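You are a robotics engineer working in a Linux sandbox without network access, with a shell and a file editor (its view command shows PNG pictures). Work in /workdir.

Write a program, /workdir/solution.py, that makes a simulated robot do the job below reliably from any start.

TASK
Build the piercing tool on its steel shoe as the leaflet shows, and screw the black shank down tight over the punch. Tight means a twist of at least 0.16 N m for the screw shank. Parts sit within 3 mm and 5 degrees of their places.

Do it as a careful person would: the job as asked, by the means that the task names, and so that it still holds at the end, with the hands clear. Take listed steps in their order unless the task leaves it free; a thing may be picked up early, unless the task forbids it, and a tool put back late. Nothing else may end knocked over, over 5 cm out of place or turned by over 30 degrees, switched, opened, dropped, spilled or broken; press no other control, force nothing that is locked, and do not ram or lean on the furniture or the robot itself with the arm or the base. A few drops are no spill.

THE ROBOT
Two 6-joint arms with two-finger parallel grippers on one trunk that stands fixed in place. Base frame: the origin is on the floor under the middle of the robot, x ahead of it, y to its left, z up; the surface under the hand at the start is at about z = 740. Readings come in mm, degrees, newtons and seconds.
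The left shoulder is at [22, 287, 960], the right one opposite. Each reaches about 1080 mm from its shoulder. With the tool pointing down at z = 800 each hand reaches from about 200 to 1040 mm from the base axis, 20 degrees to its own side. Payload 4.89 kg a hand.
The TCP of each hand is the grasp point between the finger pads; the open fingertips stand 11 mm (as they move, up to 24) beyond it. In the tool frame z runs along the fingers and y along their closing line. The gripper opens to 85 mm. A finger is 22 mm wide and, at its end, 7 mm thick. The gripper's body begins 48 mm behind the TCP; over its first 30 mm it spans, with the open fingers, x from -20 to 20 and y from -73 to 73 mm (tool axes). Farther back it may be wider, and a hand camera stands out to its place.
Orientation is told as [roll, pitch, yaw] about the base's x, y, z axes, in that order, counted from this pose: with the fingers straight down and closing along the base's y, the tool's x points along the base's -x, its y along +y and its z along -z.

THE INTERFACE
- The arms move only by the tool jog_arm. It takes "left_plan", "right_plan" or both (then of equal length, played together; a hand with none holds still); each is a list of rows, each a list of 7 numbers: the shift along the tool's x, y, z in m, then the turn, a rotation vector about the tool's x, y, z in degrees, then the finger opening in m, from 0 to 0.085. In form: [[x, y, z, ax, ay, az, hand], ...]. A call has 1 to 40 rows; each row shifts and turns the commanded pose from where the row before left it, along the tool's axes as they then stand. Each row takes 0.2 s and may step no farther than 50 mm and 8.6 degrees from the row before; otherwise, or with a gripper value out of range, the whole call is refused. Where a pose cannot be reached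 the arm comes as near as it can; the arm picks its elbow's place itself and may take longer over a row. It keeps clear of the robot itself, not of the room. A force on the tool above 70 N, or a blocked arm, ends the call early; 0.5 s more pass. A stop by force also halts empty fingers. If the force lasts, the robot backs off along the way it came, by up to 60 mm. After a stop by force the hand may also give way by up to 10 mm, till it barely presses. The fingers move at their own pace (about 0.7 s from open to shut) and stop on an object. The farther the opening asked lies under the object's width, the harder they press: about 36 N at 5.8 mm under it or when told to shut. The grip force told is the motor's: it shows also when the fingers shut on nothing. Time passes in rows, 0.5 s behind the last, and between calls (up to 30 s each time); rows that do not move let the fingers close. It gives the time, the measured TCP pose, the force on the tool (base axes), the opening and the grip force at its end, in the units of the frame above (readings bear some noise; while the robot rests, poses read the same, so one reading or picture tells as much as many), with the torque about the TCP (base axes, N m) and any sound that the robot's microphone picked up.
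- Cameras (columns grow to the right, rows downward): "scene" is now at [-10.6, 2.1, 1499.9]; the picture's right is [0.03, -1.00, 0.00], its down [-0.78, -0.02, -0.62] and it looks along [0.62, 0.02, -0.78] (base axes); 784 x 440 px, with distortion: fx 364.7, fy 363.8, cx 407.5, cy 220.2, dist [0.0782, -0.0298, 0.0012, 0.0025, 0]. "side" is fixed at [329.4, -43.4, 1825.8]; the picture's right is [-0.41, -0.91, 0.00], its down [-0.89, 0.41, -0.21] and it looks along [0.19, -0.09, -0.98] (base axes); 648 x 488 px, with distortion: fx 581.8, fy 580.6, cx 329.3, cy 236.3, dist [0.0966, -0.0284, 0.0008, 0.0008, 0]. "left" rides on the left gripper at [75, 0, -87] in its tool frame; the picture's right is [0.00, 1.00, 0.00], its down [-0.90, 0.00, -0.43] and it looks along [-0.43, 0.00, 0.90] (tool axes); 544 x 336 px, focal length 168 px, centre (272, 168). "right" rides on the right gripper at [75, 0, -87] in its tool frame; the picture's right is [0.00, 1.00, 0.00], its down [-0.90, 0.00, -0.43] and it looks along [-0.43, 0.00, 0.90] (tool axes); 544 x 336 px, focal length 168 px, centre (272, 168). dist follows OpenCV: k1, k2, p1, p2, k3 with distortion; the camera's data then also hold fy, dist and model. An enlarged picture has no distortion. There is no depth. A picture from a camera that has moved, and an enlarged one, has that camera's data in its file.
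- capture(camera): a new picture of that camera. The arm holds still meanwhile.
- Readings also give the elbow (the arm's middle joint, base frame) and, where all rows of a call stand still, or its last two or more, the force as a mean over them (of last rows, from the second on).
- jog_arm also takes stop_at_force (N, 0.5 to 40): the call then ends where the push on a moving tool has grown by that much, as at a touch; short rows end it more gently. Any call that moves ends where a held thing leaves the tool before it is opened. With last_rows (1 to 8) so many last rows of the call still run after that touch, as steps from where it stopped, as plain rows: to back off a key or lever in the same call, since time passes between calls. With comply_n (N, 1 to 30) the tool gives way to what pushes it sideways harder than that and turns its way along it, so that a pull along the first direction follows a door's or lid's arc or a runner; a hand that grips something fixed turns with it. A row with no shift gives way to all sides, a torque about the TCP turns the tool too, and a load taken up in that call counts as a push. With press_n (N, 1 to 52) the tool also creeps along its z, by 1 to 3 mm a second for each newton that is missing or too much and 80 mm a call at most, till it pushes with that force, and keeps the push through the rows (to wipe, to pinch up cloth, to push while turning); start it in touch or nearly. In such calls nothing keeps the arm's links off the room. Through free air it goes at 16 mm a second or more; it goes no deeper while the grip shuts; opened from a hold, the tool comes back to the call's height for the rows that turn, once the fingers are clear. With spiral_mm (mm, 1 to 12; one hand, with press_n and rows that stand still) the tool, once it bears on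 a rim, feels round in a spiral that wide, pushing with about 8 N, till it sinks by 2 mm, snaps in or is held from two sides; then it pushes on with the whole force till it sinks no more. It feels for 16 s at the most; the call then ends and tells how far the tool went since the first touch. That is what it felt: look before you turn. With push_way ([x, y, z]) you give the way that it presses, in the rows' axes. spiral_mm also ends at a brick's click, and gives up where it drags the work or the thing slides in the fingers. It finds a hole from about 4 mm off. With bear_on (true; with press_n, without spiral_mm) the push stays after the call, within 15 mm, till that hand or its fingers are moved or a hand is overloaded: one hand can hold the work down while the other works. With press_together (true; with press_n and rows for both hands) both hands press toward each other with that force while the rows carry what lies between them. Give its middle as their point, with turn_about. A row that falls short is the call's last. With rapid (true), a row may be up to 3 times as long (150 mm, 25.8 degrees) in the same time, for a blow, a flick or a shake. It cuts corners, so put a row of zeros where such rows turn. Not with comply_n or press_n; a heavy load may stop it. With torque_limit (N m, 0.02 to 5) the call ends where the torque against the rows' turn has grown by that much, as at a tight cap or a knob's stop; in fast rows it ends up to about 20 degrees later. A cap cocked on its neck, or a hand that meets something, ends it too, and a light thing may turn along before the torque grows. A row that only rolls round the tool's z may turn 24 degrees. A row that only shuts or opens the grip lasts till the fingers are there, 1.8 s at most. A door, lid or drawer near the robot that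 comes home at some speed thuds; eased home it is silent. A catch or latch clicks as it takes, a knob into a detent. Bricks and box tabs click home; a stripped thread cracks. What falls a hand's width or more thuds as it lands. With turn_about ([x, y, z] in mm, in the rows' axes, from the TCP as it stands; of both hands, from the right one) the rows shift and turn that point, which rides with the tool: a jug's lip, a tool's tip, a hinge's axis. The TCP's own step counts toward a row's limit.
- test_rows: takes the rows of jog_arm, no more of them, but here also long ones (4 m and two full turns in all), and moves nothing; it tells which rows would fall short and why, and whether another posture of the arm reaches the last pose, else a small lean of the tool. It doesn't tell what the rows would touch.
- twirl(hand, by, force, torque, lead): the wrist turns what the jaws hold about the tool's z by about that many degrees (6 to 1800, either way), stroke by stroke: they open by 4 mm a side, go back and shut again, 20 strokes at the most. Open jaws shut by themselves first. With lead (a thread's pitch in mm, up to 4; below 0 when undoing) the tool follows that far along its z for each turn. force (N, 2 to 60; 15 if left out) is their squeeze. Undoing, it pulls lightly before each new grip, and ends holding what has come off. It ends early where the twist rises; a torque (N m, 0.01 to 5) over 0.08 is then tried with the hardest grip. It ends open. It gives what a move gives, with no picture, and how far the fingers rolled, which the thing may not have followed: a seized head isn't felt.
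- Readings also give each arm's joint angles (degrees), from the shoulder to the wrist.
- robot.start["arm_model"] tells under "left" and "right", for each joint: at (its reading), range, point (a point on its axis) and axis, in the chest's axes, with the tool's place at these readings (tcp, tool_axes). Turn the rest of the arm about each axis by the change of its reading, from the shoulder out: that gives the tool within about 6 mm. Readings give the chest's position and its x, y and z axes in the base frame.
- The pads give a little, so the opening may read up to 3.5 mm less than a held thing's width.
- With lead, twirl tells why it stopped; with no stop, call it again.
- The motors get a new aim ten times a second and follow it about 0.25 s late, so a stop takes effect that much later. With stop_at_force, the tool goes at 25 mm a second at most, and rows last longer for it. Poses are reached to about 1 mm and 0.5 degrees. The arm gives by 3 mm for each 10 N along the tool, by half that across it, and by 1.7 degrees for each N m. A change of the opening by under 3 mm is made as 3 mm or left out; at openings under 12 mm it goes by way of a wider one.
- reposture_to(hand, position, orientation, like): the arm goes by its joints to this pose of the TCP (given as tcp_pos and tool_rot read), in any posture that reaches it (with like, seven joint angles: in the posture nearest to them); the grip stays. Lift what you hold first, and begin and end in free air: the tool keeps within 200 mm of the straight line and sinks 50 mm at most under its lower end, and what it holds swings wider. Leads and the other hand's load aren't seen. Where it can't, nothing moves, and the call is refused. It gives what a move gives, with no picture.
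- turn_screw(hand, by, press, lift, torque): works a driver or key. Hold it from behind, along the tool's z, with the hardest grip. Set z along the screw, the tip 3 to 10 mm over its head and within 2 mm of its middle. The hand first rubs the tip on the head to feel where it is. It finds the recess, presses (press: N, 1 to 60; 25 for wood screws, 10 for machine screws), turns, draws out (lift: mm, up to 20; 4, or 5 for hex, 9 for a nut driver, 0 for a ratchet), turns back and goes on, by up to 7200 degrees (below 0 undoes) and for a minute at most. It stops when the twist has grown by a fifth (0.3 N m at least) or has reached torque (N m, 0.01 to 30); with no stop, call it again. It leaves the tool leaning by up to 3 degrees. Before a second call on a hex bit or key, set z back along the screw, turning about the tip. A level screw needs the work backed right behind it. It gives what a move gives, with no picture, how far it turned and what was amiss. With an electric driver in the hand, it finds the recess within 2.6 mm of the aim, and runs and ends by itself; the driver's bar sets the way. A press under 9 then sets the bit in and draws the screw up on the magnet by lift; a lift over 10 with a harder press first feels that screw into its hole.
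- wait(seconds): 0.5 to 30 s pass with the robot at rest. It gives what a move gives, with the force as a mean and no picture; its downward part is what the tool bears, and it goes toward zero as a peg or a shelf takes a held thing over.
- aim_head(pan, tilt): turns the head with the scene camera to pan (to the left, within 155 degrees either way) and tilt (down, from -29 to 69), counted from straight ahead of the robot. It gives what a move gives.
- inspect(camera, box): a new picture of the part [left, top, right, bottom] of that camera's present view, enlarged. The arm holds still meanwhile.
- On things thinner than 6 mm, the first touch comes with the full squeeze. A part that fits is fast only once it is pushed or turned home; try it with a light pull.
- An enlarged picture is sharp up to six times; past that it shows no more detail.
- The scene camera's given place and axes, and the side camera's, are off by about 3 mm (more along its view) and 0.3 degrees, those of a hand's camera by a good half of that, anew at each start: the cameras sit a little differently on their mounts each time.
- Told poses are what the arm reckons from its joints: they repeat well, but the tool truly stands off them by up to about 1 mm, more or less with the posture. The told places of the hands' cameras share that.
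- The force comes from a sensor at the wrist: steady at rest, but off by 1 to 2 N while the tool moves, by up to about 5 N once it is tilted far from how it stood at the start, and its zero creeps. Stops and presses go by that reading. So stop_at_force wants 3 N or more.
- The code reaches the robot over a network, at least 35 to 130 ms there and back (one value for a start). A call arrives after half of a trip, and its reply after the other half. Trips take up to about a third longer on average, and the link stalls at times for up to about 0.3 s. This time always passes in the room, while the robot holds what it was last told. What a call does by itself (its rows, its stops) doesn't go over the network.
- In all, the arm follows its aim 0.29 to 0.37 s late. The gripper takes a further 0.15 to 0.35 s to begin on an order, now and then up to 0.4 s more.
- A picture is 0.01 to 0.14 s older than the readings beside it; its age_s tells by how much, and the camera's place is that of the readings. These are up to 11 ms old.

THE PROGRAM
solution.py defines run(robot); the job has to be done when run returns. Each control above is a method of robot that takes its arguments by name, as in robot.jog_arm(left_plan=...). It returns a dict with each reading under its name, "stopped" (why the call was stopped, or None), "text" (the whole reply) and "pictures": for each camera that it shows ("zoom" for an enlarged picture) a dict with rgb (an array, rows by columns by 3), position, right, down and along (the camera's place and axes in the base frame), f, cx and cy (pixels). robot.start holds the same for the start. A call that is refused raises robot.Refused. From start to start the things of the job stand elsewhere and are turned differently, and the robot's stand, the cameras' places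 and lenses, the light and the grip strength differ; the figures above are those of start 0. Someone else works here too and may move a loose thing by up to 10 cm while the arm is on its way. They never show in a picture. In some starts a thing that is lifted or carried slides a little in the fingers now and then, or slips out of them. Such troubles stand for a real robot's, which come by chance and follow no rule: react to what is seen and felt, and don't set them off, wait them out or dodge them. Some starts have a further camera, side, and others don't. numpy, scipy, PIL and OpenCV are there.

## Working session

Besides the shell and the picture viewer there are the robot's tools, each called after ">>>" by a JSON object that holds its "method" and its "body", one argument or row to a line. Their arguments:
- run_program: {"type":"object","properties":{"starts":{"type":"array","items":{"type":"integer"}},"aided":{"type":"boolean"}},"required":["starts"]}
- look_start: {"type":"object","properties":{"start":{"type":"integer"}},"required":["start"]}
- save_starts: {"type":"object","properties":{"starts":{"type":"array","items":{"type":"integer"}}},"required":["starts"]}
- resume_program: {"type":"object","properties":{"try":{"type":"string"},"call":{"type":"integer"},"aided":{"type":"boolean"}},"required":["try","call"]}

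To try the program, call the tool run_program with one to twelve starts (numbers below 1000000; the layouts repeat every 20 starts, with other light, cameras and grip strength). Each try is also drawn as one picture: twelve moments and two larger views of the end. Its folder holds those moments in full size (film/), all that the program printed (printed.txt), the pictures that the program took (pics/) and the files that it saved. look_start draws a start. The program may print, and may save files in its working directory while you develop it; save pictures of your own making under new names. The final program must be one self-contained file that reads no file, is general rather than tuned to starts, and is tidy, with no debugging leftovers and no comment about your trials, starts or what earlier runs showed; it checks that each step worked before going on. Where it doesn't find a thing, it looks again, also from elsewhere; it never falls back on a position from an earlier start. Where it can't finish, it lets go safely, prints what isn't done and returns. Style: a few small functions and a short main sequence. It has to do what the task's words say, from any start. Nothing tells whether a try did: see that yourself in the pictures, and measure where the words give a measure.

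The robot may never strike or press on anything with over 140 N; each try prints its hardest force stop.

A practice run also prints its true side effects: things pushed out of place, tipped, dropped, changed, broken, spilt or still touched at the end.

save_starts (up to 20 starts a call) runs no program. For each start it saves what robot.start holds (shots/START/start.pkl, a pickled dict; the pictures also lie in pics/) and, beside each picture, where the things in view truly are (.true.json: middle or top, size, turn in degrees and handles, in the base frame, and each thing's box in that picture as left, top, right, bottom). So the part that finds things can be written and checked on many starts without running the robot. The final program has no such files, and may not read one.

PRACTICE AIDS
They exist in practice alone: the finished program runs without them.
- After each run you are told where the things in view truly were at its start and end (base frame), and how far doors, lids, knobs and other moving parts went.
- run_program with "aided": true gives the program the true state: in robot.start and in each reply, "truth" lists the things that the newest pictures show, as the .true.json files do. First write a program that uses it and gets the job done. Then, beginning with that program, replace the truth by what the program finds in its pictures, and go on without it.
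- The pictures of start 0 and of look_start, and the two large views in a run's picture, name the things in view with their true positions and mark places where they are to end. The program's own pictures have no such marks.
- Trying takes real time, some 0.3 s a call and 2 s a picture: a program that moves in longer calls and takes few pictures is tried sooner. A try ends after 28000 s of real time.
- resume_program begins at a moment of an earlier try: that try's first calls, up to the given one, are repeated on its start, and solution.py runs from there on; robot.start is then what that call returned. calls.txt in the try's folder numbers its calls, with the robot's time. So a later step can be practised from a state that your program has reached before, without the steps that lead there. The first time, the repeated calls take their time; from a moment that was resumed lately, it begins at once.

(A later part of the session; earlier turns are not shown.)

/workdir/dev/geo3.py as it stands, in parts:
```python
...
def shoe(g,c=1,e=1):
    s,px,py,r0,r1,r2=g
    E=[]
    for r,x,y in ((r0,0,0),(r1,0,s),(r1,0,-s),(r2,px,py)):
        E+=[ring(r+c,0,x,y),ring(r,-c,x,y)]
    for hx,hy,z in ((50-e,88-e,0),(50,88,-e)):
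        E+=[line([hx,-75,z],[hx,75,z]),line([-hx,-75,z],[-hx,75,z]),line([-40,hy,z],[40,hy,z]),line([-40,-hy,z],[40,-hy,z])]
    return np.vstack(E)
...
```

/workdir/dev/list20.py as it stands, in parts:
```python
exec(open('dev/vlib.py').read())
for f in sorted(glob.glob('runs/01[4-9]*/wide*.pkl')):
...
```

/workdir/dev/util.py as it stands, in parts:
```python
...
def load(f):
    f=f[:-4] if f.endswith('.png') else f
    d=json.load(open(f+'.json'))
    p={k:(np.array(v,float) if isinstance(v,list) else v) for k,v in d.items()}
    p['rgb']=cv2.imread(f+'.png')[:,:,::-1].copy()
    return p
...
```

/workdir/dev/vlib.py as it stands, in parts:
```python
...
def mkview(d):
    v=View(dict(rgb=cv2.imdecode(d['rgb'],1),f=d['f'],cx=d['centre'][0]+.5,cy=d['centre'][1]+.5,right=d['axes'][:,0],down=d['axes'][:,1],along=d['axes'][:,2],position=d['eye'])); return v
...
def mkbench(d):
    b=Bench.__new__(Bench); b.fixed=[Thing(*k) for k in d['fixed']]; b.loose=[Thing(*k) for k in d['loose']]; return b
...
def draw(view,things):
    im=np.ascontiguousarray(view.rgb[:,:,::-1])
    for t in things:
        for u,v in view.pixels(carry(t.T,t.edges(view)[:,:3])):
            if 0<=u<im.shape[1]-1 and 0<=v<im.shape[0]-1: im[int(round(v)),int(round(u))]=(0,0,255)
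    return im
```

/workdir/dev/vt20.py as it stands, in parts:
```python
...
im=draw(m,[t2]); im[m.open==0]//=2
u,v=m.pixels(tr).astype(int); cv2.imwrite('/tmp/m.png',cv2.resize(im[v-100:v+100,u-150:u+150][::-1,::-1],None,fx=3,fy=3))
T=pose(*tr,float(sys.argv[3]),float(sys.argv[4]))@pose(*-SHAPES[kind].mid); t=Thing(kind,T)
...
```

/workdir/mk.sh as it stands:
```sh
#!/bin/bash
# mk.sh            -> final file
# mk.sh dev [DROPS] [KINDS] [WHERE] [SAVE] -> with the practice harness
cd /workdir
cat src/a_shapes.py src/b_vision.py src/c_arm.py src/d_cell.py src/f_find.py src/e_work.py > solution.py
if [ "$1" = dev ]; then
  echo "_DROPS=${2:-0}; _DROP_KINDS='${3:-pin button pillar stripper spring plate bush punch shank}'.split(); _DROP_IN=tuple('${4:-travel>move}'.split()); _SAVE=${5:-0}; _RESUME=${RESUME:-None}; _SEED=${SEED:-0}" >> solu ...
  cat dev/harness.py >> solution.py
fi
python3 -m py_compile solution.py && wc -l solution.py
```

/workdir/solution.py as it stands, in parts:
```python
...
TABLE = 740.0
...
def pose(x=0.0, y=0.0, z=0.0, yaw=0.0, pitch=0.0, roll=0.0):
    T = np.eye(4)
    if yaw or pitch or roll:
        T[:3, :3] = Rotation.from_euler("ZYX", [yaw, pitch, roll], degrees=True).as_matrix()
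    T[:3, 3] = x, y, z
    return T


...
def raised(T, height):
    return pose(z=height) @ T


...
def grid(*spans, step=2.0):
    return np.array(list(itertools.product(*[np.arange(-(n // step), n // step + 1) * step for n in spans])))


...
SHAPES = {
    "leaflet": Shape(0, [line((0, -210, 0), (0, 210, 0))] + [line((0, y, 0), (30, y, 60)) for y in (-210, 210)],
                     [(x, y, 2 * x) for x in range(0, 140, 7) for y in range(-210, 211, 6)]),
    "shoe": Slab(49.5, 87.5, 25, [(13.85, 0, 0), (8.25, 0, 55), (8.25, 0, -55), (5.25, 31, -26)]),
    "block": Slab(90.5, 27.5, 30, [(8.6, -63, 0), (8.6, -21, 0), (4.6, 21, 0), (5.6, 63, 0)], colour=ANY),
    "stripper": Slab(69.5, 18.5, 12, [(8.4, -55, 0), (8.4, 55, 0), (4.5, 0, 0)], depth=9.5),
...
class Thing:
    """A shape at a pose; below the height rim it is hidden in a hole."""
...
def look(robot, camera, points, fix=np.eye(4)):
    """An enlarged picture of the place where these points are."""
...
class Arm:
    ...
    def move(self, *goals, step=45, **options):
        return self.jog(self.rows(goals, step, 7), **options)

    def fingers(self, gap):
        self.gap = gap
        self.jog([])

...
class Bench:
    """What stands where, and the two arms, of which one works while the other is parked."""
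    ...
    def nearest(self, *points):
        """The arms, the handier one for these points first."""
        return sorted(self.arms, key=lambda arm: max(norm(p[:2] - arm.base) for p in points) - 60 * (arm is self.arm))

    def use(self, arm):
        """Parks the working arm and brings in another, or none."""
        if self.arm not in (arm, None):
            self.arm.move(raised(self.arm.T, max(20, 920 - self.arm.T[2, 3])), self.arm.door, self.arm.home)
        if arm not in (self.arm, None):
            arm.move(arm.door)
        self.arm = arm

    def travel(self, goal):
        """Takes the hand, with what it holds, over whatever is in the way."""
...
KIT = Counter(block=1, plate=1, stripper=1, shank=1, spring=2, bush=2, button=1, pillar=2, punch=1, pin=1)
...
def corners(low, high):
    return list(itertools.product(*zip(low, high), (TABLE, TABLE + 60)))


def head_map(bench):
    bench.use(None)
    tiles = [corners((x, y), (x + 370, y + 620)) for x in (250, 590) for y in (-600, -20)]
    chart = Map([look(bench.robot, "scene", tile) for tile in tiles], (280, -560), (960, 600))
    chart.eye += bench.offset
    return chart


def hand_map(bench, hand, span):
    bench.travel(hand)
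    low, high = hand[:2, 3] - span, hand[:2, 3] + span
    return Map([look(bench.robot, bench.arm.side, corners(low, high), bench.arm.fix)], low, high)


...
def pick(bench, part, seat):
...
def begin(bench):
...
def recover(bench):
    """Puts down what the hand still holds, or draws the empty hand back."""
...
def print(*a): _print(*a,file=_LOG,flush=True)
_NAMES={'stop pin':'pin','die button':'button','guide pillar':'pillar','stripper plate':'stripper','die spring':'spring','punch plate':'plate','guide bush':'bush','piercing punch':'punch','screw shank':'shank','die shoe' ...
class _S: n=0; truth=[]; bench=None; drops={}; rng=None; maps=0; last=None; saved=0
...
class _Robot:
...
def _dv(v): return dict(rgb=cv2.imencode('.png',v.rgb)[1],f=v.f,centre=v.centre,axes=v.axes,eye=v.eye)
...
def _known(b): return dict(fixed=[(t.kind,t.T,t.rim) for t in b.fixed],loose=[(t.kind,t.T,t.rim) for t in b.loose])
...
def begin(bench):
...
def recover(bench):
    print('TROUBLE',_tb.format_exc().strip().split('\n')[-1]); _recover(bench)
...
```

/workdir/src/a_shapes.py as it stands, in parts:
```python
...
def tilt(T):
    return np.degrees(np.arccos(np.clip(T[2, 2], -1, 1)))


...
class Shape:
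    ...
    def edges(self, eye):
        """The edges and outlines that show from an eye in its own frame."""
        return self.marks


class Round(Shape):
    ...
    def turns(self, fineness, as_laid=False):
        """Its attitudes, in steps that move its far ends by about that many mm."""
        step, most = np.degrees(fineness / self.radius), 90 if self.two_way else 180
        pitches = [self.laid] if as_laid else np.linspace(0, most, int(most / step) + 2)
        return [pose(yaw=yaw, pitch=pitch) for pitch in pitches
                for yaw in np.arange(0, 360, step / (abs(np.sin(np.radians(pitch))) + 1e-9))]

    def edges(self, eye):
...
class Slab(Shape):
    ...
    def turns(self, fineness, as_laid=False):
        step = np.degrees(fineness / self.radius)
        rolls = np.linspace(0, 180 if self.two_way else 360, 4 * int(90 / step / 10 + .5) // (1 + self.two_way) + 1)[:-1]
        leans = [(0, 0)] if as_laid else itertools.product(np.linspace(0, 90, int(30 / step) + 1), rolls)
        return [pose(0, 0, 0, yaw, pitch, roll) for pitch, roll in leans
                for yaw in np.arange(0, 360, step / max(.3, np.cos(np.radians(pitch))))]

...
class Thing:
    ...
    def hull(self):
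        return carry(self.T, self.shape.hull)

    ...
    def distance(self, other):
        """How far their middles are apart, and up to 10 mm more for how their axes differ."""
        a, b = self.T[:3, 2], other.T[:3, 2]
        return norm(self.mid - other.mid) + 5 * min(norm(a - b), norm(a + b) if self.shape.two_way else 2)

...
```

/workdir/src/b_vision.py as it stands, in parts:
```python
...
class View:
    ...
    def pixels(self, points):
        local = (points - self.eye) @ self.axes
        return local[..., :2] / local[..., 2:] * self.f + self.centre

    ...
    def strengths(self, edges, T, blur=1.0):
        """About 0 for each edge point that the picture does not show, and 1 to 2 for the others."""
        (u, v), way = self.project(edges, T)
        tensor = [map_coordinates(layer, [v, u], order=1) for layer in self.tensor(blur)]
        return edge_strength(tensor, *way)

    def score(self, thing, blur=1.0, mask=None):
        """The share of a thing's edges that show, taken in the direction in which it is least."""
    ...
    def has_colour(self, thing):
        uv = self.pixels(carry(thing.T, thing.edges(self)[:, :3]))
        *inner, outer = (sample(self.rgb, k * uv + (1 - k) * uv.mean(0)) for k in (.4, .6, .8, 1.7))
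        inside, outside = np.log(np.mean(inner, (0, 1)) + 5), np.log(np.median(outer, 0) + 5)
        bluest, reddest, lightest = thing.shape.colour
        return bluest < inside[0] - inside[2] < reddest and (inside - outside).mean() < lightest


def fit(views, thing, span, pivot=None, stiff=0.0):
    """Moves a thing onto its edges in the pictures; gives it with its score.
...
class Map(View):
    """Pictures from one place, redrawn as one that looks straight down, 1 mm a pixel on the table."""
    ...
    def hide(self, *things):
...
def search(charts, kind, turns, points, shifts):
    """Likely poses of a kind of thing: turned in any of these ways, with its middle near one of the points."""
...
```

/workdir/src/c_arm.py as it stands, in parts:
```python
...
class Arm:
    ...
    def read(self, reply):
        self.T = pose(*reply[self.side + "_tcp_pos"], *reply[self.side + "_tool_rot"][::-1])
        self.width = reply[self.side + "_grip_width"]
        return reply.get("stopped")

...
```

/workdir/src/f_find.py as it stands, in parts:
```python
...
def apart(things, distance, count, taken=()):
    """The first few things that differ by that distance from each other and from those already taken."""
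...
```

```bash
cd /workdir && cat > dev/scatter.py <<'E'

def run(robot):
    rng=np.random.default_rng(int(np.sum(robot.start['pictures']['scene']['rgb'])))
    bench=Bench(_Robot(robot)); begin(bench); shoe=bench.fixed[0]; S=shoe.mid
    first=dict(rgb=cv2.imencode('.png',bench.first_map.rgb)[1],open=bench.first_map.open)
    for part in [t for k in ('pin','punch','pillar','bush','spring','button') for t in bench.loose if t.kind==k]:
        try:
            seat=Thing(part.kind,pose(*S[:2],800)); seat.entry=10
            bench.use(bench.nearest(part.mid,S)[0]); pick(bench,part,seat); arm=bench.arm
            p=part.mid[:2]+(S-part.mid)[:2]*rng.uniform(.2,1)+rng.uniform(-50,50,2); p[0]=min(p[0],S[0]+130)
            bench.travel(pose(*p,830+part.shape.height-part.shape.depth,rng.uniform(-80,80),rng.uniform(15,35)))
            bench.grasp=None; arm.fingers(60); arm.move(raised(arm.T,40))
            bench.fixed.append(Thing('pillar',pose(*p,TABLE-60)))
        except Trouble as e: print('TROUBLE',e); recover(bench)
    del bench.fixed[2:]
    import itertools as it
    def dump(name,views,**k): _pk.dump(dict(views=[_dv(v) for v in views],**k),open(name+'.pkl','wb'))
    _S.truth=[]; head_map(bench)
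    for y,x in it.product((0,300),(175,-100)):
        y=y*np.sign(next(t for t in bench.loose if t.kind=='block').mid[1]-S[1])
        bench.use(bench.arms[int(S[1]+y<0)]); hand_map(bench,pose(S[0]+x,S[1]+y,1030),200)
    truth={(t['name'],tuple(np.round(np.array(t['centre'])/6))):t for t in _S.truth if _NAMES.get(t['name']) in KIT}
    truth=list(truth.values()); _pk.dump(dict(truth=truth,first=first,offset=bench.offset,**_known(bench)),open('scatter.pkl','wb'))
    for i,t in enumerate(truth):
        kind=_NAMES[t['name']]; c=np.array(t['centre'],float)
        if kind in('block','plate','stripper') or not S[0]-330<c[0]<S[0]+230 or c[2]<735: continue
        print('PART',i,kind,c,t['tilt'])
        bench.use(bench.nearest(c)[0]); mid=c[:2]+rng.uniform(-20,20,2); wide=[]; close=[]
        for yaw in (-100,0,100):
            bench.travel(pose(*mid,940,yaw)); wide.append(look(bench.robot,bench.arm.side,corners(mid-100,mid+100),bench.arm.fix))
        r=SHAPES[kind].radius+15
        for yaw in (100,0,-100):
            bench.travel(pose(*c[:2],max(920,t['foot_top_z'][1]+75),yaw)); close.append(look(bench.robot,bench.arm.side,c+grid(r,r,0,step=r),bench.arm.fix))
        _pk.dump(dict(kind=kind,truth=t,mid=mid,wide=[_dv(v) for v in wide],close=[_dv(v) for v in close]),open(f'part{i:02d}.pkl','wb'))
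    bench.use(None)
E
./mk.sh dev 0 && cat dev/scatter.py >> solution.py; python3 - <<'E'
import json,glob,numpy as np
out=[]
for f in glob.glob('/workdir/shots/*/pics/*scene*.true.json')+glob.glob('/workdir/shots/*/*scene*.true.json'):
    d=json.load(open(f)); d=d if isinstance(d,list) else d.get('things',d)
    try: s=[t for t in d if t['name']=='die shoe'][0]
    except Exception: continue
    key='centre' if 'centre' in s else 'middle'
    for t in d:
        if t['name'] in('stop pin','die button','guide pillar','stripper plate','die spring','punch plate','guide bush','piercing punch','screw shank'): out.append(np.subtract(t[key],s[key])[:2])
out=np.array(out); print(len(out),out.min(0),out.max(0))
E
```

```text
1225 solution.py
228 [-271. -330.] [184. 436.]
```

>>> {"method": "run_program", "body": {
  "starts": [1,2,4,6,8,12,14,17],
  "aided": true
}}

```text
start 1: the program ran to its end; ended at 610 s after 367 calls; force stops 0; side effects: none; picture: runs/019_start1/film.png
truly, at the start (base frame, mm): die button middle [622.0, 172.0, 752.0], turned -162.0 degrees; stop pin middle [714.0, 18.0, 775.0], turned -84.0 degrees; stripper plate middle [358.0, 90.0, 746.0], turned -162.0 degrees; guide pillar middle [700.0, 143.0, 802.0], turned -84.0 degrees; die spring middle [530.0, 193.0, 756.0], turned 67.0 degrees; guide bush middle [691.0, -250.0, 751.0], turned 119.0 degrees; guide pillar middle [705.0, 102.0, 802.0], turned -84.0 degrees; die spring middle [560.0, 118.0, 756.0], turned 161.0 degrees; guide bush middle [383.0, -270.0, 751.0], turned -59.0 degrees; punch plate middle [426.0, -112.0, 751.0], turned 125.0 degrees; piercing punch middle [710.0, 60.0, 783.0], turned -84.0 degrees; screw shank middle [690.0, -144.0, 757.0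], turned 155.0 degrees; die shoe middle [585.0, -125.0, 753.0], turned -90.0 degrees; pillar block middle [707.0, 81.0, 755.0], turned -84.0 degrees; leaflet middle [896.0, -199.0, 873.0], turned -91.0 degrees; core pin middle [515.0, 589.0, 779.0], turned -90.0 degrees
truly, at the end (base frame, mm): die button middle [559.0, -15.0, 754.0], turned 29.0 degrees; stop pin middle [777.0, -409.0, 745.0], turned 99.0 degrees; stripper plate middle [358.0, 90.0, 746.0], turned -162.0 degrees; guide pillar middle [592.0, 49.0, 748.0], turned -60.0 degrees; die spring middle [509.0, 74.0, 755.0], turned 21.0 degrees; guide bush middle [727.0, -258.0, 754.0], turned -152.0 degrees; guide pillar middle [685.0, -29.0, 748.0], turned 17.0 degrees; die spring middle [565.0, 82.0, 756.0], turned -132.0 degrees; guide bush middle [470.0, -264.0, 751.0], turned 107.0 degrees; punch plate middle [426.0, -112.0, 751.0], turned 125.0 degrees; piercing punch middle [516.0, -89.0, 760.0], turned -24.0 degrees; screw shank middle [688.0, -148.0, 757.0], turned -157.0 degrees; leaflet middle [714.0, 780.0, 873.0], turned -90.0 degrees; new punch middle [635.0, -971.0, 790.0], turned -90.0 degrees; scrap tray middle [530.0, -995.0, 754.0], turned -90.0 degrees; clamp ring middle [415.0, 655.0, 748.0], turned -70.0 degrees

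start 2: the program ran to its end; ended at 563 s after 360 calls; force stops 0; side effects: none; picture: runs/019_start2/film.png
truly, at the start (base frame, mm): die button middle [706.0, -178.0, 752.0], turned 15.0 degrees; stop pin middle [644.0, 183.0, 775.0], turned -102.0 degrees; stripper plate middle [453.0, 131.0, 746.0], turned 55.0 degrees; guide pillar middle [671.0, 306.0, 802.0], turned -102.0 degrees; die spring middle [498.0, 300.0, 756.0], turned 23.0 degrees; guide bush middle [455.0, -147.0, 751.0], turned -154.0 degrees; guide pillar middle [662.0, 265.0, 802.0], turned -102.0 degrees; die spring middle [556.0, 102.0, 756.0], turned 141.0 degrees; guide bush middle [575.0, -166.0, 751.0], turned 21.0 degrees; punch plate middle [680.0, -341.0, 751.0], turned -174.0 degrees; piercing punch middle [653.0, 224.0, 783.0], turned -102.0 degrees; screw shank middle [556.0, -239.0, 757.0], turned -173.0 degrees; leaflet middle [878.0, -39.0, 873.0], turned -92.0 degrees; barrel nut middle [625.0, -485.0, 768.0], turned -90.0 degrees; pillar block middle [658.0, 244.0, 755.0], turned -102.0 degrees; die shoe middle [585.0, -25.0, 753.0], turned -90.0 degrees
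truly, at the end (base frame, mm): die button middle [663.0, -68.0, 754.0], turned 82.0 degrees; stop pin middle [546.0, -54.0, 770.0], turned -32.0 degrees; stripper plate middle [453.0, 131.0, 746.0], turned 55.0 degrees; guide pillar middle [678.0, 144.0, 748.0], turned 81.0 degrees; die spring middle [541.0, -11.0, 781.0], turned 41.0 degrees; guide bush middle [510.0, -17.0, 755.0], turned 84.0 degrees; guide pillar middle [517.0, 291.0, 748.0], turned 166.0 degrees; die spring middle [544.0, 124.0, 756.0], turned 120.0 degrees; guide bush middle [509.0, -111.0, 751.0], turned 153.0 degrees; punch plate middle [680.0, -341.0, 751.0], turned -174.0 degrees; piercing punch middle [693.0, -9.0, 746.0], turned 151.0 degrees; screw shank middle [556.0, -239.0, 757.0], turned -173.0 degrees; core pin middle [515.0, 689.0, 779.0], turned -90.0 degrees; scrap tray middle [530.0, -895.0, 754.0], turned -90.0 degrees; clamp ring middle [415.0, 755.0, 748.0], turned -70.0 degrees; new punch middle [635.0, -871.0, 790.0], turned -90.0 degrees

start 4: the program ran to its end; ended at 573 s after 373 calls; force stops 0; side effects: none; picture: runs/019_start4/film.png
truly, at the start (base frame, mm): die button middle [450.0, -50.0, 752.0], turned 83.0 degrees; stop pin middle [629.0, 107.0, 775.0], turned -67.0 degrees; stripper plate middle [736.0, -163.0, 746.0], turned 75.0 degrees; guide pillar middle [580.0, 224.0, 802.0], turned -67.0 degrees; die spring middle [370.0, -54.0, 756.0], turned -165.0 degrees; guide bush middle [422.0, -155.0, 751.0], turned 17.0 degrees; guide pillar middle [597.0, 185.0, 802.0], turned -67.0 degrees; die spring middle [395.0, 247.0, 756.0], turned -52.0 degrees; guide bush middle [433.0, -246.0, 751.0], turned -169.0 degrees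; punch plate middle [607.0, -259.0, 751.0], turned -112.0 degrees; piercing punch middle [613.0, 146.0, 783.0], turned -67.0 degrees; screw shank middle [642.0, -405.0, 757.0], turned 107.0 degrees; die shoe middle [585.0, -75.0, 753.0], turned -90.0 degrees; leaflet middle [892.0, -93.0, 873.0], turned -89.0 degrees; pillar block middle [605.0, 166.0, 755.0], turned -67.0 degrees; barrel nut middle [625.0, -535.0, 768.0], turned -90.0 degrees
truly, at the end (base frame, mm): die button middle [399.0, -19.0, 754.0], turned 52.0 degrees; stop pin middle [623.0, 49.0, 745.0], turned 2.0 degrees; stripper plate middle [736.0, -163.0, 746.0], turned 75.0 degrees; guide pillar middle [583.0, 3.0, 773.0], turned 10.0 degrees; die spring middle [556.0, -12.0, 781.0], turned 120.0 degrees; guide bush middle [487.0, -75.0, 751.0], turned 56.0 degrees; guide pillar middle [613.0, 22.0, 748.0], turned 89.0 degrees; die spring middle [501.0, 50.0, 755.0], turned 86.0 degrees; guide bush middle [575.0, -126.0, 777.0], turned -179.0 degrees; punch plate middle [607.0, -259.0, 751.0], turned -112.0 degrees; piercing punch middle [610.0, -51.0, 770.0], turned 114.0 degrees; screw shank middle [642.0, -405.0, 757.0], turned 107.0 degrees; scrap tray middle [530.0, -945.0, 754.0], turned -90.0 degrees; new punch middle [635.0, -921.0, 790.0], turned -90.0 degrees; leaflet middle [714.0, 830.0, 873.0], turned -90.0 degrees; core pin middle [515.0, 639.0, 779.0], turned -90.0 degrees

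start 6: the program ran to its end; ended at 593 s after 365 calls; force stops 0; side effects: none; picture: runs/019_start6/film.png
truly, at the start (base frame, mm): die button middle [773.0, 193.0, 752.0], turned -128.0 degrees; stop pin middle [713.0, 266.0, 775.0], turned -108.0 degrees; stripper plate middle [448.0, 243.0, 746.0], turned 77.0 degrees; guide pillar middle [753.0, 386.0, 802.0], turned -108.0 degrees; die spring middle [780.0, 67.0, 756.0], turned 108.0 degrees; guide bush middle [509.0, -57.0, 751.0], turned 5.0 degrees; guide pillar middle [740.0, 346.0, 802.0], turned -108.0 degrees; die spring middle [596.0, 211.0, 756.0], turned -134.0 degrees; guide bush middle [776.0, -43.0, 751.0], turned 125.0 degrees; punch plate middle [642.0, -227.0, 751.0], turned -50.0 degrees; piercing punch middle [727.0, 306.0, 783.0], turned -108.0 degrees; screw shank middle [684.0, -97.0, 757.0], turned -154.0 degrees; die shoe middle [685.0, 75.0, 753.0], turned -90.0 degrees; pillar block middle [733.0, 326.0, 755.0], turned -108.0 degrees; stripper spring middle [635.0, -395.0, 752.0], turned -90.0 degrees; barrel nut middle [725.0, -385.0, 768.0], turned -90.0 degrees
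truly, at the end (base frame, mm): die button middle [577.0, 22.0, 752.0], turned 162.0 degrees; stop pin middle [573.0, 69.0, 745.0], turned -153.0 degrees; stripper plate middle [448.0, 243.0, 746.0], turned 77.0 degrees; guide pillar middle [704.0, 97.0, 773.0], turned -41.0 degrees; die spring middle [673.0, -82.0, 755.0], turned -86.0 degrees; guide bush middle [642.0, 86.0, 777.0], turned -30.0 degrees; guide pillar middle [840.0, 165.0, 748.0], turned 34.0 degrees; die spring middle [713.0, -77.0, 755.0], turned 53.0 degrees; guide bush middle [865.0, 88.0, 755.0], turned -146.0 degrees; punch plate middle [642.0, -227.0, 751.0], turned -50.0 degrees; piercing punch middle [689.0, 195.0, 746.0], turned -70.0 degrees; screw shank middle [690.0, -115.0, 757.0], turned -84.0 degrees; core pin middle [615.0, 789.0, 779.0], turned -90.0 degrees; pin block middle [615.0, 810.0, 753.0], turned -90.0 degrees; scrap tray middle [630.0, -795.0, 754.0], turned -90.0 degrees; chipped punch middle [735.0, -819.0, 790.0], turned -90.0 degrees

start 8: the program ran to its end; ended at 644 s after 399 calls; force stops 0; side effects: none; picture: runs/019_start8/film.png
truly, at the start (base frame, mm): die button middle [801.0, -209.0, 752.0], turned -73.0 degrees; stop pin middle [798.0, 91.0, 775.0], turned -95.0 degrees; stripper plate middle [547.0, 21.0, 746.0], turned -179.0 degrees; guide pillar middle [809.0, 217.0, 802.0], turned -95.0 degrees; die spring middle [611.0, 293.0, 756.0], turned 15.0 degrees; guide bush middle [838.0, -35.0, 751.0], turned -53.0 degrees; guide pillar middle [805.0, 175.0, 802.0], turned -95.0 degrees; die spring middle [650.0, 141.0, 756.0], turned 90.0 degrees; guide bush middle [833.0, -273.0, 751.0], turned 140.0 degrees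; punch plate middle [622.0, -257.0, 751.0], turned -166.0 degrees; piercing punch middle [802.0, 133.0, 783.0], turned -95.0 degrees; screw shank middle [521.0, -115.0, 757.0], turned -144.0 degrees; pillar block middle [804.0, 154.0, 755.0], turned -95.0 degrees; die shoe middle [685.0, -75.0, 753.0], turned -90.0 degrees; stripper spring middle [635.0, -545.0, 752.0], turned -90.0 degrees; barrel nut middle [725.0, -535.0, 768.0], turned -90.0 degrees
truly, at the end (base frame, mm): die button middle [736.0, -180.0, 752.0], turned -86.0 degrees; stop pin middle [689.0, -72.0, 765.0], turned -175.0 degrees; stripper plate middle [547.0, 21.0, 746.0], turned -179.0 degrees; guide pillar middle [885.0, 157.0, 748.0], turned 142.0 degrees; die spring middle [570.0, 69.0, 755.0], turned 6.0 degrees; guide bush middle [717.0, -92.0, 777.0], turned -33.0 degrees; guide pillar middle [771.0, 38.0, 748.0], turned -97.0 degrees; die spring middle [646.0, 58.0, 755.0], turned 21.0 degrees; guide bush middle [704.0, -146.0, 777.0], turned 101.0 degrees; punch plate middle [622.0, -257.0, 751.0], turned -166.0 degrees; piercing punch middle [854.0, -19.0, 746.0], turned 62.0 degrees; screw shank middle [521.0, -115.0, 757.0], turned -144.0 degrees; flanged casing middle [515.0, 830.0, 757.0], turned -90.0 degrees; clamp ring middle [515.0, 705.0, 748.0], turned -70.0 degrees; scrap tray middle [630.0, -945.0, 754.0], turned -90.0 degrees; core pin middle [615.0, 639.0, 779.0], turned -90.0 degrees

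start 12: the program ran to its end; ended at 577 s after 360 calls; force stops 0; side effects: none; picture: runs/019_start12/film.png
truly, at the start (base frame, mm): die button middle [663.0, 248.0, 752.0], turned 172.0 degrees; stop pin middle [754.0, 259.0, 775.0], turned -121.0 degrees; stripper plate middle [791.0, 129.0, 746.0], turned 76.0 degrees; guide pillar middle [819.0, 367.0, 802.0], turned -121.0 degrees; die spring middle [573.0, 185.0, 756.0], turned 140.0 degrees; guide bush middle [624.0, -75.0, 751.0], turned 134.0 degrees; guide pillar middle [798.0, 331.0, 802.0], turned -121.0 degrees; die spring middle [495.0, 110.0, 756.0], turned 20.0 degrees; guide bush middle [778.0, -4.0, 751.0], turned 110.0 degrees; punch plate middle [701.0, -220.0, 751.0], turned 4.0 degrees; piercing punch middle [776.0, 295.0, 783.0], turned -121.0 degrees; screw shank middle [813.0, -102.0, 757.0], turned -112.0 degrees; die shoe middle [685.0, 75.0, 753.0], turned -90.0 degrees; barrel nut middle [725.0, -385.0, 768.0], turned -90.0 degrees; stripper spring middle [635.0, -395.0, 752.0], turned -90.0 degrees; pillar block middle [787.0, 313.0, 755.0], turned -121.0 degrees
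truly, at the end (base frame, mm): die button middle [642.0, 101.0, 777.0], turned 123.0 degrees; stop pin middle [662.0, 201.0, 745.0], turned 57.0 degrees; stripper plate middle [791.0, 129.0, 746.0], turned 76.0 degrees; guide pillar middle [810.0, 377.0, 778.0], turned -40.0 degrees; die spring middle [598.0, 133.0, 755.0], turned 157.0 degrees; guide bush middle [570.0, 84.0, 751.0], turned 40.0 degrees; guide pillar middle [887.0, 260.0, 748.0], turned 178.0 degrees; die spring middle [581.0, -48.0, 755.0], turned -98.0 degrees; guide bush middle [686.0, 102.0, 780.0], turned 66.0 degrees; punch plate middle [701.0, -220.0, 751.0], turned 4.0 degrees; piercing punch middle [531.0, 98.0, 746.0], turned 46.0 degrees; screw shank middle [813.0, -102.0, 757.0], turned -112.0 degrees; core pin middle [615.0, 789.0, 779.0], turned -90.0 degrees; pin block middle [615.0, 810.0, 753.0], turned -90.0 degrees; scrap tray middle [630.0, -795.0, 754.0], turned -90.0 degrees; chipped punch middle [735.0, -819.0, 790.0], turned -90.0 degrees

start 14: the program ran to its end; ended at 585 s after 446 calls; force stops 0; side effects: none; picture: runs/019_start14/film.png
truly, at the start (base frame, mm): die button middle [626.0, 237.0, 752.0], turned -60.0 degrees; stop pin middle [653.0, 30.0, 775.0], turned -106.0 degrees; stripper plate middle [494.0, 147.0, 746.0], turned 128.0 degrees; guide pillar middle [687.0, 152.0, 802.0], turned -106.0 degrees; die spring middle [715.0, 311.0, 756.0], turned 168.0 degrees; guide bush middle [785.0, 24.0, 751.0], turned -50.0 degrees; guide pillar middle [676.0, 111.0, 802.0], turned -106.0 degrees; die spring middle [553.0, -75.0, 756.0], turned 2.0 degrees; guide bush middle [491.0, -426.0, 751.0], turned 149.0 degrees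; punch plate middle [647.0, -344.0, 751.0], turned 57.0 degrees; piercing punch middle [664.0, 71.0, 783.0], turned -106.0 degrees; screw shank middle [770.0, -383.0, 757.0], turned 143.0 degrees; die shoe middle [635.0, -125.0, 753.0], turned -90.0 degrees; pillar block middle [670.0, 91.0, 755.0], turned -106.0 degrees; leaflet middle [942.0, -83.0, 873.0], turned -89.0 degrees; core pin middle [565.0, 589.0, 779.0], turned -90.0 degrees
truly, at the end (base frame, mm): die button middle [634.0, -128.0, 773.0], turned -10.0 degrees; stop pin middle [630.0, -90.0, 770.0], turned 58.0 degrees; stripper plate middle [494.0, 147.0, 746.0], turned 128.0 degrees; guide pillar middle [767.0, 114.0, 748.0], turned 60.0 degrees; die spring middle [673.0, -100.0, 781.0], turned 105.0 degrees; guide bush middle [739.0, -22.0, 751.0], turned -97.0 degrees; guide pillar middle [612.0, -212.0, 773.0], turned -103.0 degrees; die spring middle [517.0, -58.0, 755.0], turned -119.0 degrees; guide bush middle [476.0, -373.0, 751.0], turned 178.0 degrees; punch plate middle [647.0, -344.0, 751.0], turned 57.0 degrees; piercing punch middle [651.0, 67.0, 776.0], turned -44.0 degrees; screw shank middle [770.0, -383.0, 757.0], turned 143.0 degrees; scrap tray middle [580.0, -995.0, 754.0], turned -90.0 degrees; clamp ring middle [465.0, 655.0, 748.0], turned -70.0 degrees; new punch middle [685.0, -971.0, 790.0], turned -90.0 degrees; punch collar middle [585.0, -665.0, 747.0], turned -90.0 degrees

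start 17: the program ran to its end; ended at 555 s after 335 calls; force stops 0; side effects: none; picture: runs/019_start17/film.png
truly, at the start (base frame, mm): die button middle [551.0, 99.0, 752.0], turned -104.0 degrees; stop pin middle [738.0, 34.0, 775.0], turned -81.0 degrees; stripper plate middle [314.0, 52.0, 746.0], turned -81.0 degrees; guide pillar middle [719.0, 159.0, 802.0], turned -81.0 degrees; die spring middle [418.0, -95.0, 756.0], turned 27.0 degrees; guide bush middle [383.0, -12.0, 751.0], turned 54.0 degrees; guide pillar middle [725.0, 117.0, 802.0], turned -81.0 degrees; die spring middle [518.0, 30.0, 756.0], turned -132.0 degrees; guide bush middle [702.0, -178.0, 751.0], turned 19.0 degrees; punch plate middle [613.0, -285.0, 751.0], turned 8.0 degrees; piercing punch middle [732.0, 76.0, 783.0], turned -81.0 degrees; screw shank middle [725.0, -64.0, 757.0], turned 174.0 degrees; die shoe middle [585.0, -125.0, 753.0], turned -90.0 degrees; leaflet middle [896.0, -129.0, 873.0], turned -89.0 degrees; barrel nut middle [625.0, -585.0, 768.0], turned -90.0 degrees; pillar block middle [729.0, 96.0, 755.0], turned -81.0 degrees
truly, at the end (base frame, mm): die button middle [474.0, 87.0, 752.0], turned -112.0 degrees; stop pin middle [641.0, 23.0, 745.0], turned 122.0 degrees; stripper plate middle [314.0, 52.0, 746.0], turned -81.0 degrees; guide pillar middle [836.0, 163.0, 748.0], turned -112.0 degrees; die spring middle [500.0, -141.0, 755.0], turned 92.0 degrees; guide bush middle [368.0, -46.0, 754.0], turned 112.0 degrees; guide pillar middle [584.0, -96.0, 773.0], turned 18.0 degrees; die spring middle [651.0, -68.0, 756.0], turned 124.0 degrees; guide bush middle [664.0, -170.0, 754.0], turned -20.0 degrees; punch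 plate middle [613.0, -285.0, 751.0], turned 8.0 degrees; piercing punch middle [573.0, -6.0, 746.0], turned -46.0 degrees; screw shank middle [726.0, -62.0, 757.0], turned 148.0 degrees; leaflet middle [714.0, 780.0, 873.0], turned -90.0 degrees; new punch middle [635.0, -971.0, 790.0], turned -90.0 degrees; scrap tray middle [530.0, -995.0, 754.0], turned -90.0 degrees; clamp ring middle [415.0, 655.0, 748.0], turned -70.0 degrees
```

```bash
cd /workdir && ls runs/019_start1 | grep -v "^fit" | tr '\n' ' '; grep -h PART runs/019_*/log.txt | awk '{print $3, $NF}' | sort | awk '{k=$1" "($2<8?"up":$2>172?"inv":"lying"); c[k]++} END{for(k in c) print k,c[k]}' | sort | tr '\n' ';'; grep -h TROUBLE runs/019_*/log.txt
```

```text
calls.txt film film.png log.txt map0011.jpg map0041.jpg map0041.pkl map0161.jpg map0161.pkl map0165.jpg map0165.pkl map0168.jpg map0168.pkl map0173.jpg map0173.pkl map0176.jpg map0176.pkl part00.pkl part01.pkl part03.pkl part04.pkl part05.pkl part06.pkl part07.pkl part08.pkl part10.pkl part11.pkl pics printed.txt scatter.pkl solution.py bush inv 3;bush lying 6;bush up 7;button lying 4;button up 4;pillar lying 15;pin lying 8;punch lying 8;shank lying 8;spring inv 1;spring lying 10;spring up 5;TROUBLE the arm was stopped on its way
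TROUBLE <run_path>.Trouble: the arm was stopped on its way
TROUBLE the button is not where it was seen
TROUBLE <run_path>.Trouble: the button is not where it was seen
TROUBLE the arm was stopped on its way
TROUBLE <run_path>.Trouble: the arm was stopped on its way
TROUBLE the spring is not where it was seen
TROUBLE <run_path>.Trouble: the spring is not where it was seen
```

```bash
cd /workdir && cat > dev/gt.py <<'E'
exec(open('dev/vlib.py').read())
tiles=[]
for f in sorted(glob.glob('runs/019_*/part??.pkl')):
    d=pickle.load(open(f,'rb')); t=d['truth']; kind=d['kind']; views=[mkview(v) for v in d['close']]
    c=np.array(t['centre'],float); best=[]
    for yaw in (t['yaw']+90,t['yaw']-90,t['yaw'],t['yaw']+180):
        th=Thing(kind,pose(*c,yaw,t['tilt'])@pose(*-SHAPES[kind].mid))
        th,s=fit(views,th,(1,1,1,*[6]*3))
        best.append((np.mean([v.strengths(th.edges(v),th.T).mean() for v in views]),s,th,yaw-t['yaw']))
        if t['tilt']<3 or t['tilt']>177: break
    m,s,th,dy=max(best,key=lambda p:p[0]); d['T']=th.T; pickle.dump(d,open(f,'wb'))
    v=views[1]; im=draw(v,[th]); u,w=v.pixels(th.mid).astype(int); r=int((th.shape.radius+6)*v.f/norm(th.mid-v.eye))
    im=cv2.resize(cv2.copyMakeBorder(im,r,r,r,r,0)[w:w+2*r,u:u+2*r],(150,150),interpolation=cv2.INTER_AREA)
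    cv2.putText(im,f'{f[14:].replace("/part","-")[:-4]} {s:.2f}',(2,12),0,.45,(255,255,0),1); tiles.append((kind,im))
tiles=[im for k,im in sorted(tiles,key=lambda p:p[0])]
while len(tiles)%10: tiles.append(0*tiles[0])
cv2.imwrite('/tmp/m.png',np.vstack([np.hstack(tiles[i:i+10]) for i in range(0,len(tiles),10)]))
E
time python3 dev/gt.py
```

```text
real	1m20.226s
user	2m28.966s
sys	0m0.601s
```

View /tmp/m.png

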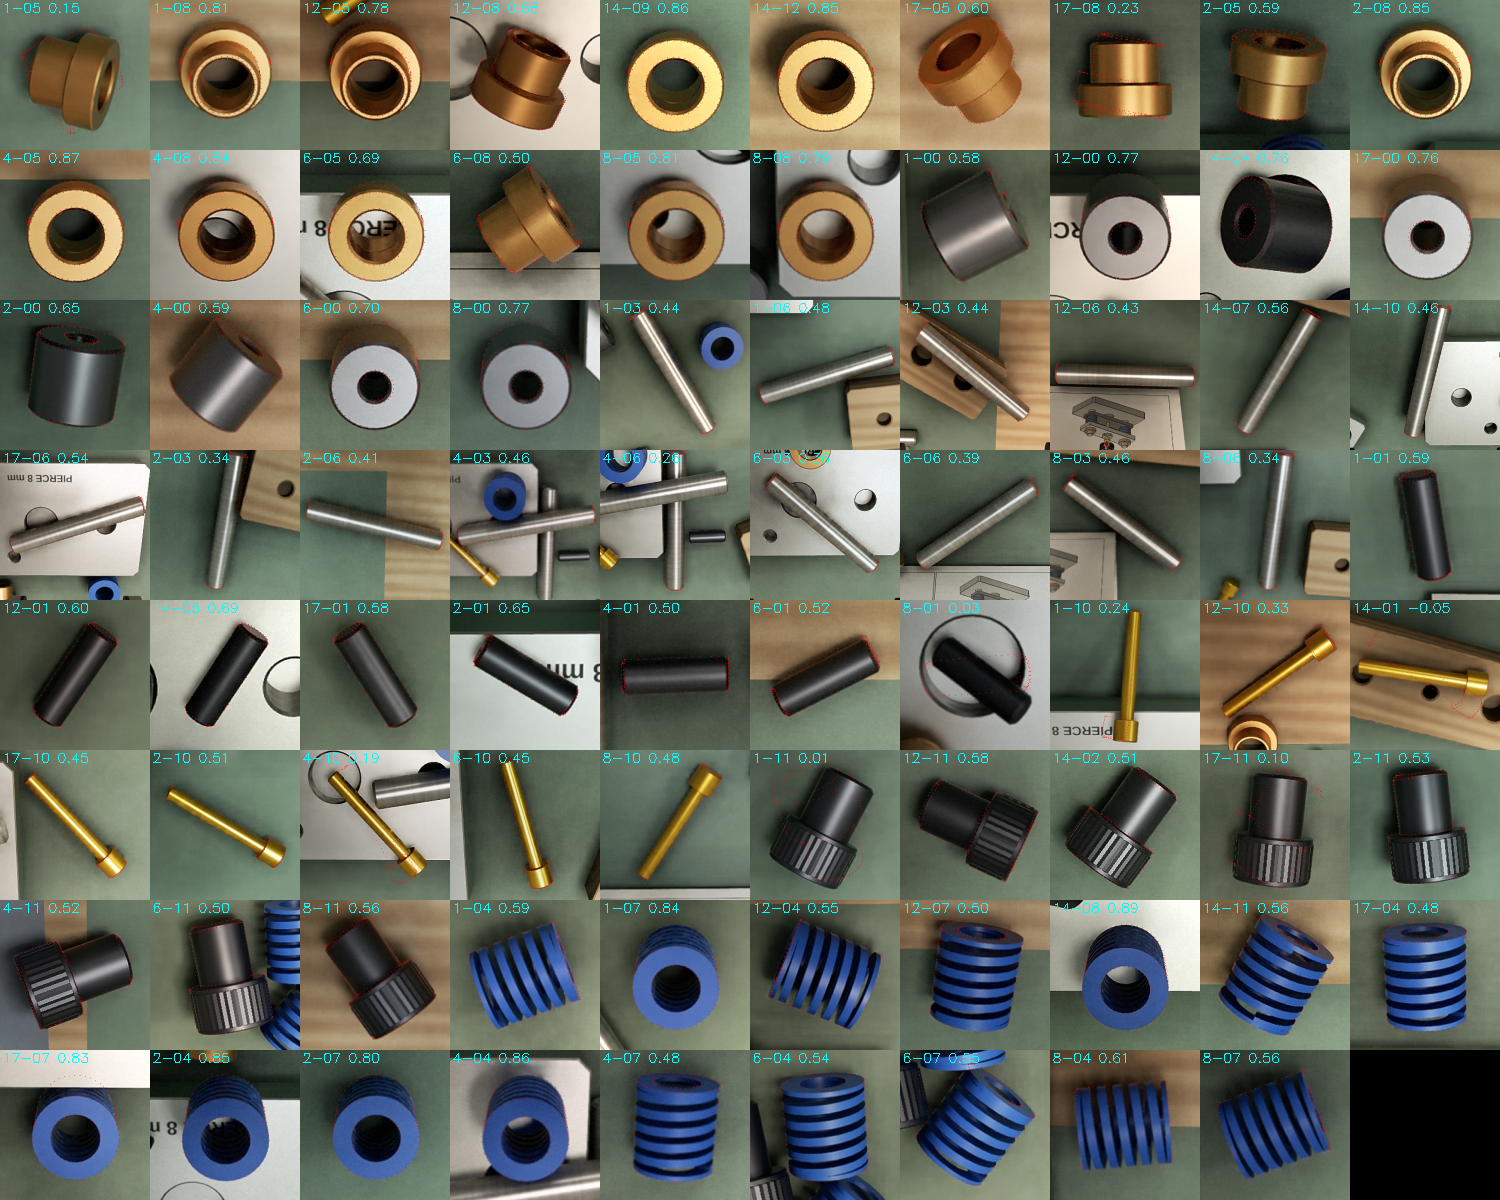

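```bash
cd /workdir && export OMP_NUM_THREADS=1 OPENBLAS_NUM_THREADS=1 && cat > dev/gt2.py <<'E'
exec(open('dev/vlib.py').read())
for f in sorted(glob.glob('runs/019_*/part??.pkl')):
    d=pickle.load(open(f,'rb')); t=d['truth']; kind=d['kind']; views=[mkview(v) for v in d['close']]
    s0=np.mean([v.score(Thing(kind,d['T'])) for v in views])
    if s0>.32: continue
    c=np.array(t['centre'],float); best=[]
    for yaw in range(0,360,12):
        th=Thing(kind,pose(*c,yaw,t['tilt'])@pose(*-SHAPES[kind].mid))
        th,s=fit(views,th,(1,1,1,*[6]*3)); best.append((s,th))
    s,th=max(best,key=lambda p:p[0]); d['T']=th.T; pickle.dump(d,open(f,'wb')); print(f,kind,round(s0,2),round(s,2))
E
python3 dev/gt2.py
cat > dev/b23.py <<'E'
# stages 2 and 3 on the scattered parts
exec(open('dev/vlib.py').read()); cv2.setNumThreads(1)
if os.environ.get('V'): exec(open(os.environ['V']).read())
from multiprocessing import Pool
def one(f):
    d=pickle.load(open(f,'rb')); s=pickle.load(open(f[:-10]+'scatter.pkl','rb')); kind=d['kind']; G=Thing(kind,d['T'])
    b=mkbench(s); b.loose=[t for t in b.loose if t.shape.flat]
    charts=[Map([mkview(v)],d['mid']-100,d['mid']+100) for v in d['wide']]
    for c in charts: c.hide(*b.fixed,*b.loose)
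    rng=np.random.default_rng(1); eye=np.array([0,0,1500.]); g=G.mid+np.r_[rng.uniform(-9,9,2),0]
    points=[eye+(g-eye)*(z-eye[2])/(g-eye)[2] for z in TABLE+np.arange(14,125,26)]
    t0=time.time()
    found=search(charts,kind,G.shape.turns(5),points,grid(16,16,14))
    found=[t for t in found if t.hull()[:,2].min()>TABLE-12 and any(c.has_colour(t) for c in charts)]
    likely=apart(found,6,8); views=[mkview(v) for v in d['close']]
    fits=[fit(views,t,(4,4,4,15,15,15)) for t in likely]
    good=[G.distance(t)<4 for t,_ in fits]
    true=fit(views,G,(1,1,1,3,3,3))[1]
    bad=max([s for (t,s),g in zip(fits,good) if not g],default=0); ok=max([s for (t,s),g in zip(fits,good) if g],default=0)
    return kind,f[14:-4].replace('/part','-'),round(tilt(G.T)),good.index(True) if any(good) else -1,round(true,2),round(ok,2),round(bad,2),round(time.time()-t0),any(v.has_colour(G) for v in views)
fs=sorted(glob.glob('runs/019_*/part??.pkl'))
if len(sys.argv)>1: fs=[f for f in fs if pickle.load(open(f,'rb'))['kind'] in sys.argv[1:]]
res=sorted(Pool(2).map(one,fs,1))
for k in sorted({r[0] for r in res}):
    rs=[r for r in res if r[0]==k]
    print(k,'true',sorted(float(r[4]) for r in rs)[:6],'ranks',[r[3] for r in rs],'t',max(r[7] for r in rs))
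    for r in rs:
        if r[5]<=r[6] or not r[8]: print('   BAD',*r)
E
time python3 dev/b23.py
```

```text
runs/019_start1/part05.pkl bush 0.15 0.74
runs/019_start1/part10.pkl punch 0.24 0.67
runs/019_start1/part11.pkl shank 0.01 0.55
runs/019_start14/part01.pkl punch -0.05 0.53
runs/019_start17/part08.pkl bush 0.23 0.67
runs/019_start17/part11.pkl shank 0.1 0.52
runs/019_start4/part06.pkl pillar 0.26 0.27
runs/019_start4/part10.pkl punch 0.19 0.56
runs/019_start8/part01.pkl pin 0.03 0.62
bush true [0.5, 0.58, 0.59, 0.66, 0.67, 0.69] ranks [0, 0, 1, -1, 0, 0, 0, 3, 1, 1, 0, 0, 0, 0, 1, 0] t 18
   BAD bush 12-08 90 -1 0.58 0 0.21 9 True
button true [0.58, 0.59, 0.64, 0.7, 0.76, 0.76] ranks [0, 0, 0, 1, 0, 2, 1, 0] t 13
pillar true [0.27, 0.34, 0.34, 0.36, 0.39, 0.41] ranks [0, 0, 2, 3, 0, -1, 1, 1, 0, -1, -1, -1, 1, 0, -1] t 22
   BAD pillar 1-03 89 0 0.44 0.41 0.45 10 True
   BAD pillar 14-10 90 -1 0.46 0 0.23 12 True
   BAD pillar 4-03 90 -1 0.46 0 0.24 22 True
   BAD pillar 4-06 90 -1 0.27 0 0.25 20 True
   BAD pillar 6-03 90 -1 0.36 0 0.26 19 True
   BAD pillar 8-06 90 -1 0.34 0 0.38 18 True
pin true [0.5, 0.54, 0.58, 0.59, 0.6, 0.61] ranks [0, 0, 0, 0, 0, -1, 0, 0] t 8
   BAD pin 4-01 89 -1 0.5 0 0.23 8 True
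punch true [0.38, 0.45, 0.45, 0.49, 0.5, 0.53] ranks [0, 1, 1, 1, 6, 0, 1, 1] t 25
shank true [0.5, 0.51, 0.52, 0.53, 0.54, 0.55] ranks [0, 0, 1, 0, 0, 0, -1, 0] t 22
   BAD shank 6-11 101 -1 0.5 0 0.29 20 True
spring true [0.48, 0.5, 0.51, 0.54, 0.55, 0.55] ranks [0, 0, 0, 0, 0, 0, 0, 0, 0, 1, 0, 0, 0, 0, 0, 0] t 11
real	8m12.447s
user	15m33.409s
sys	0m2.889s
```

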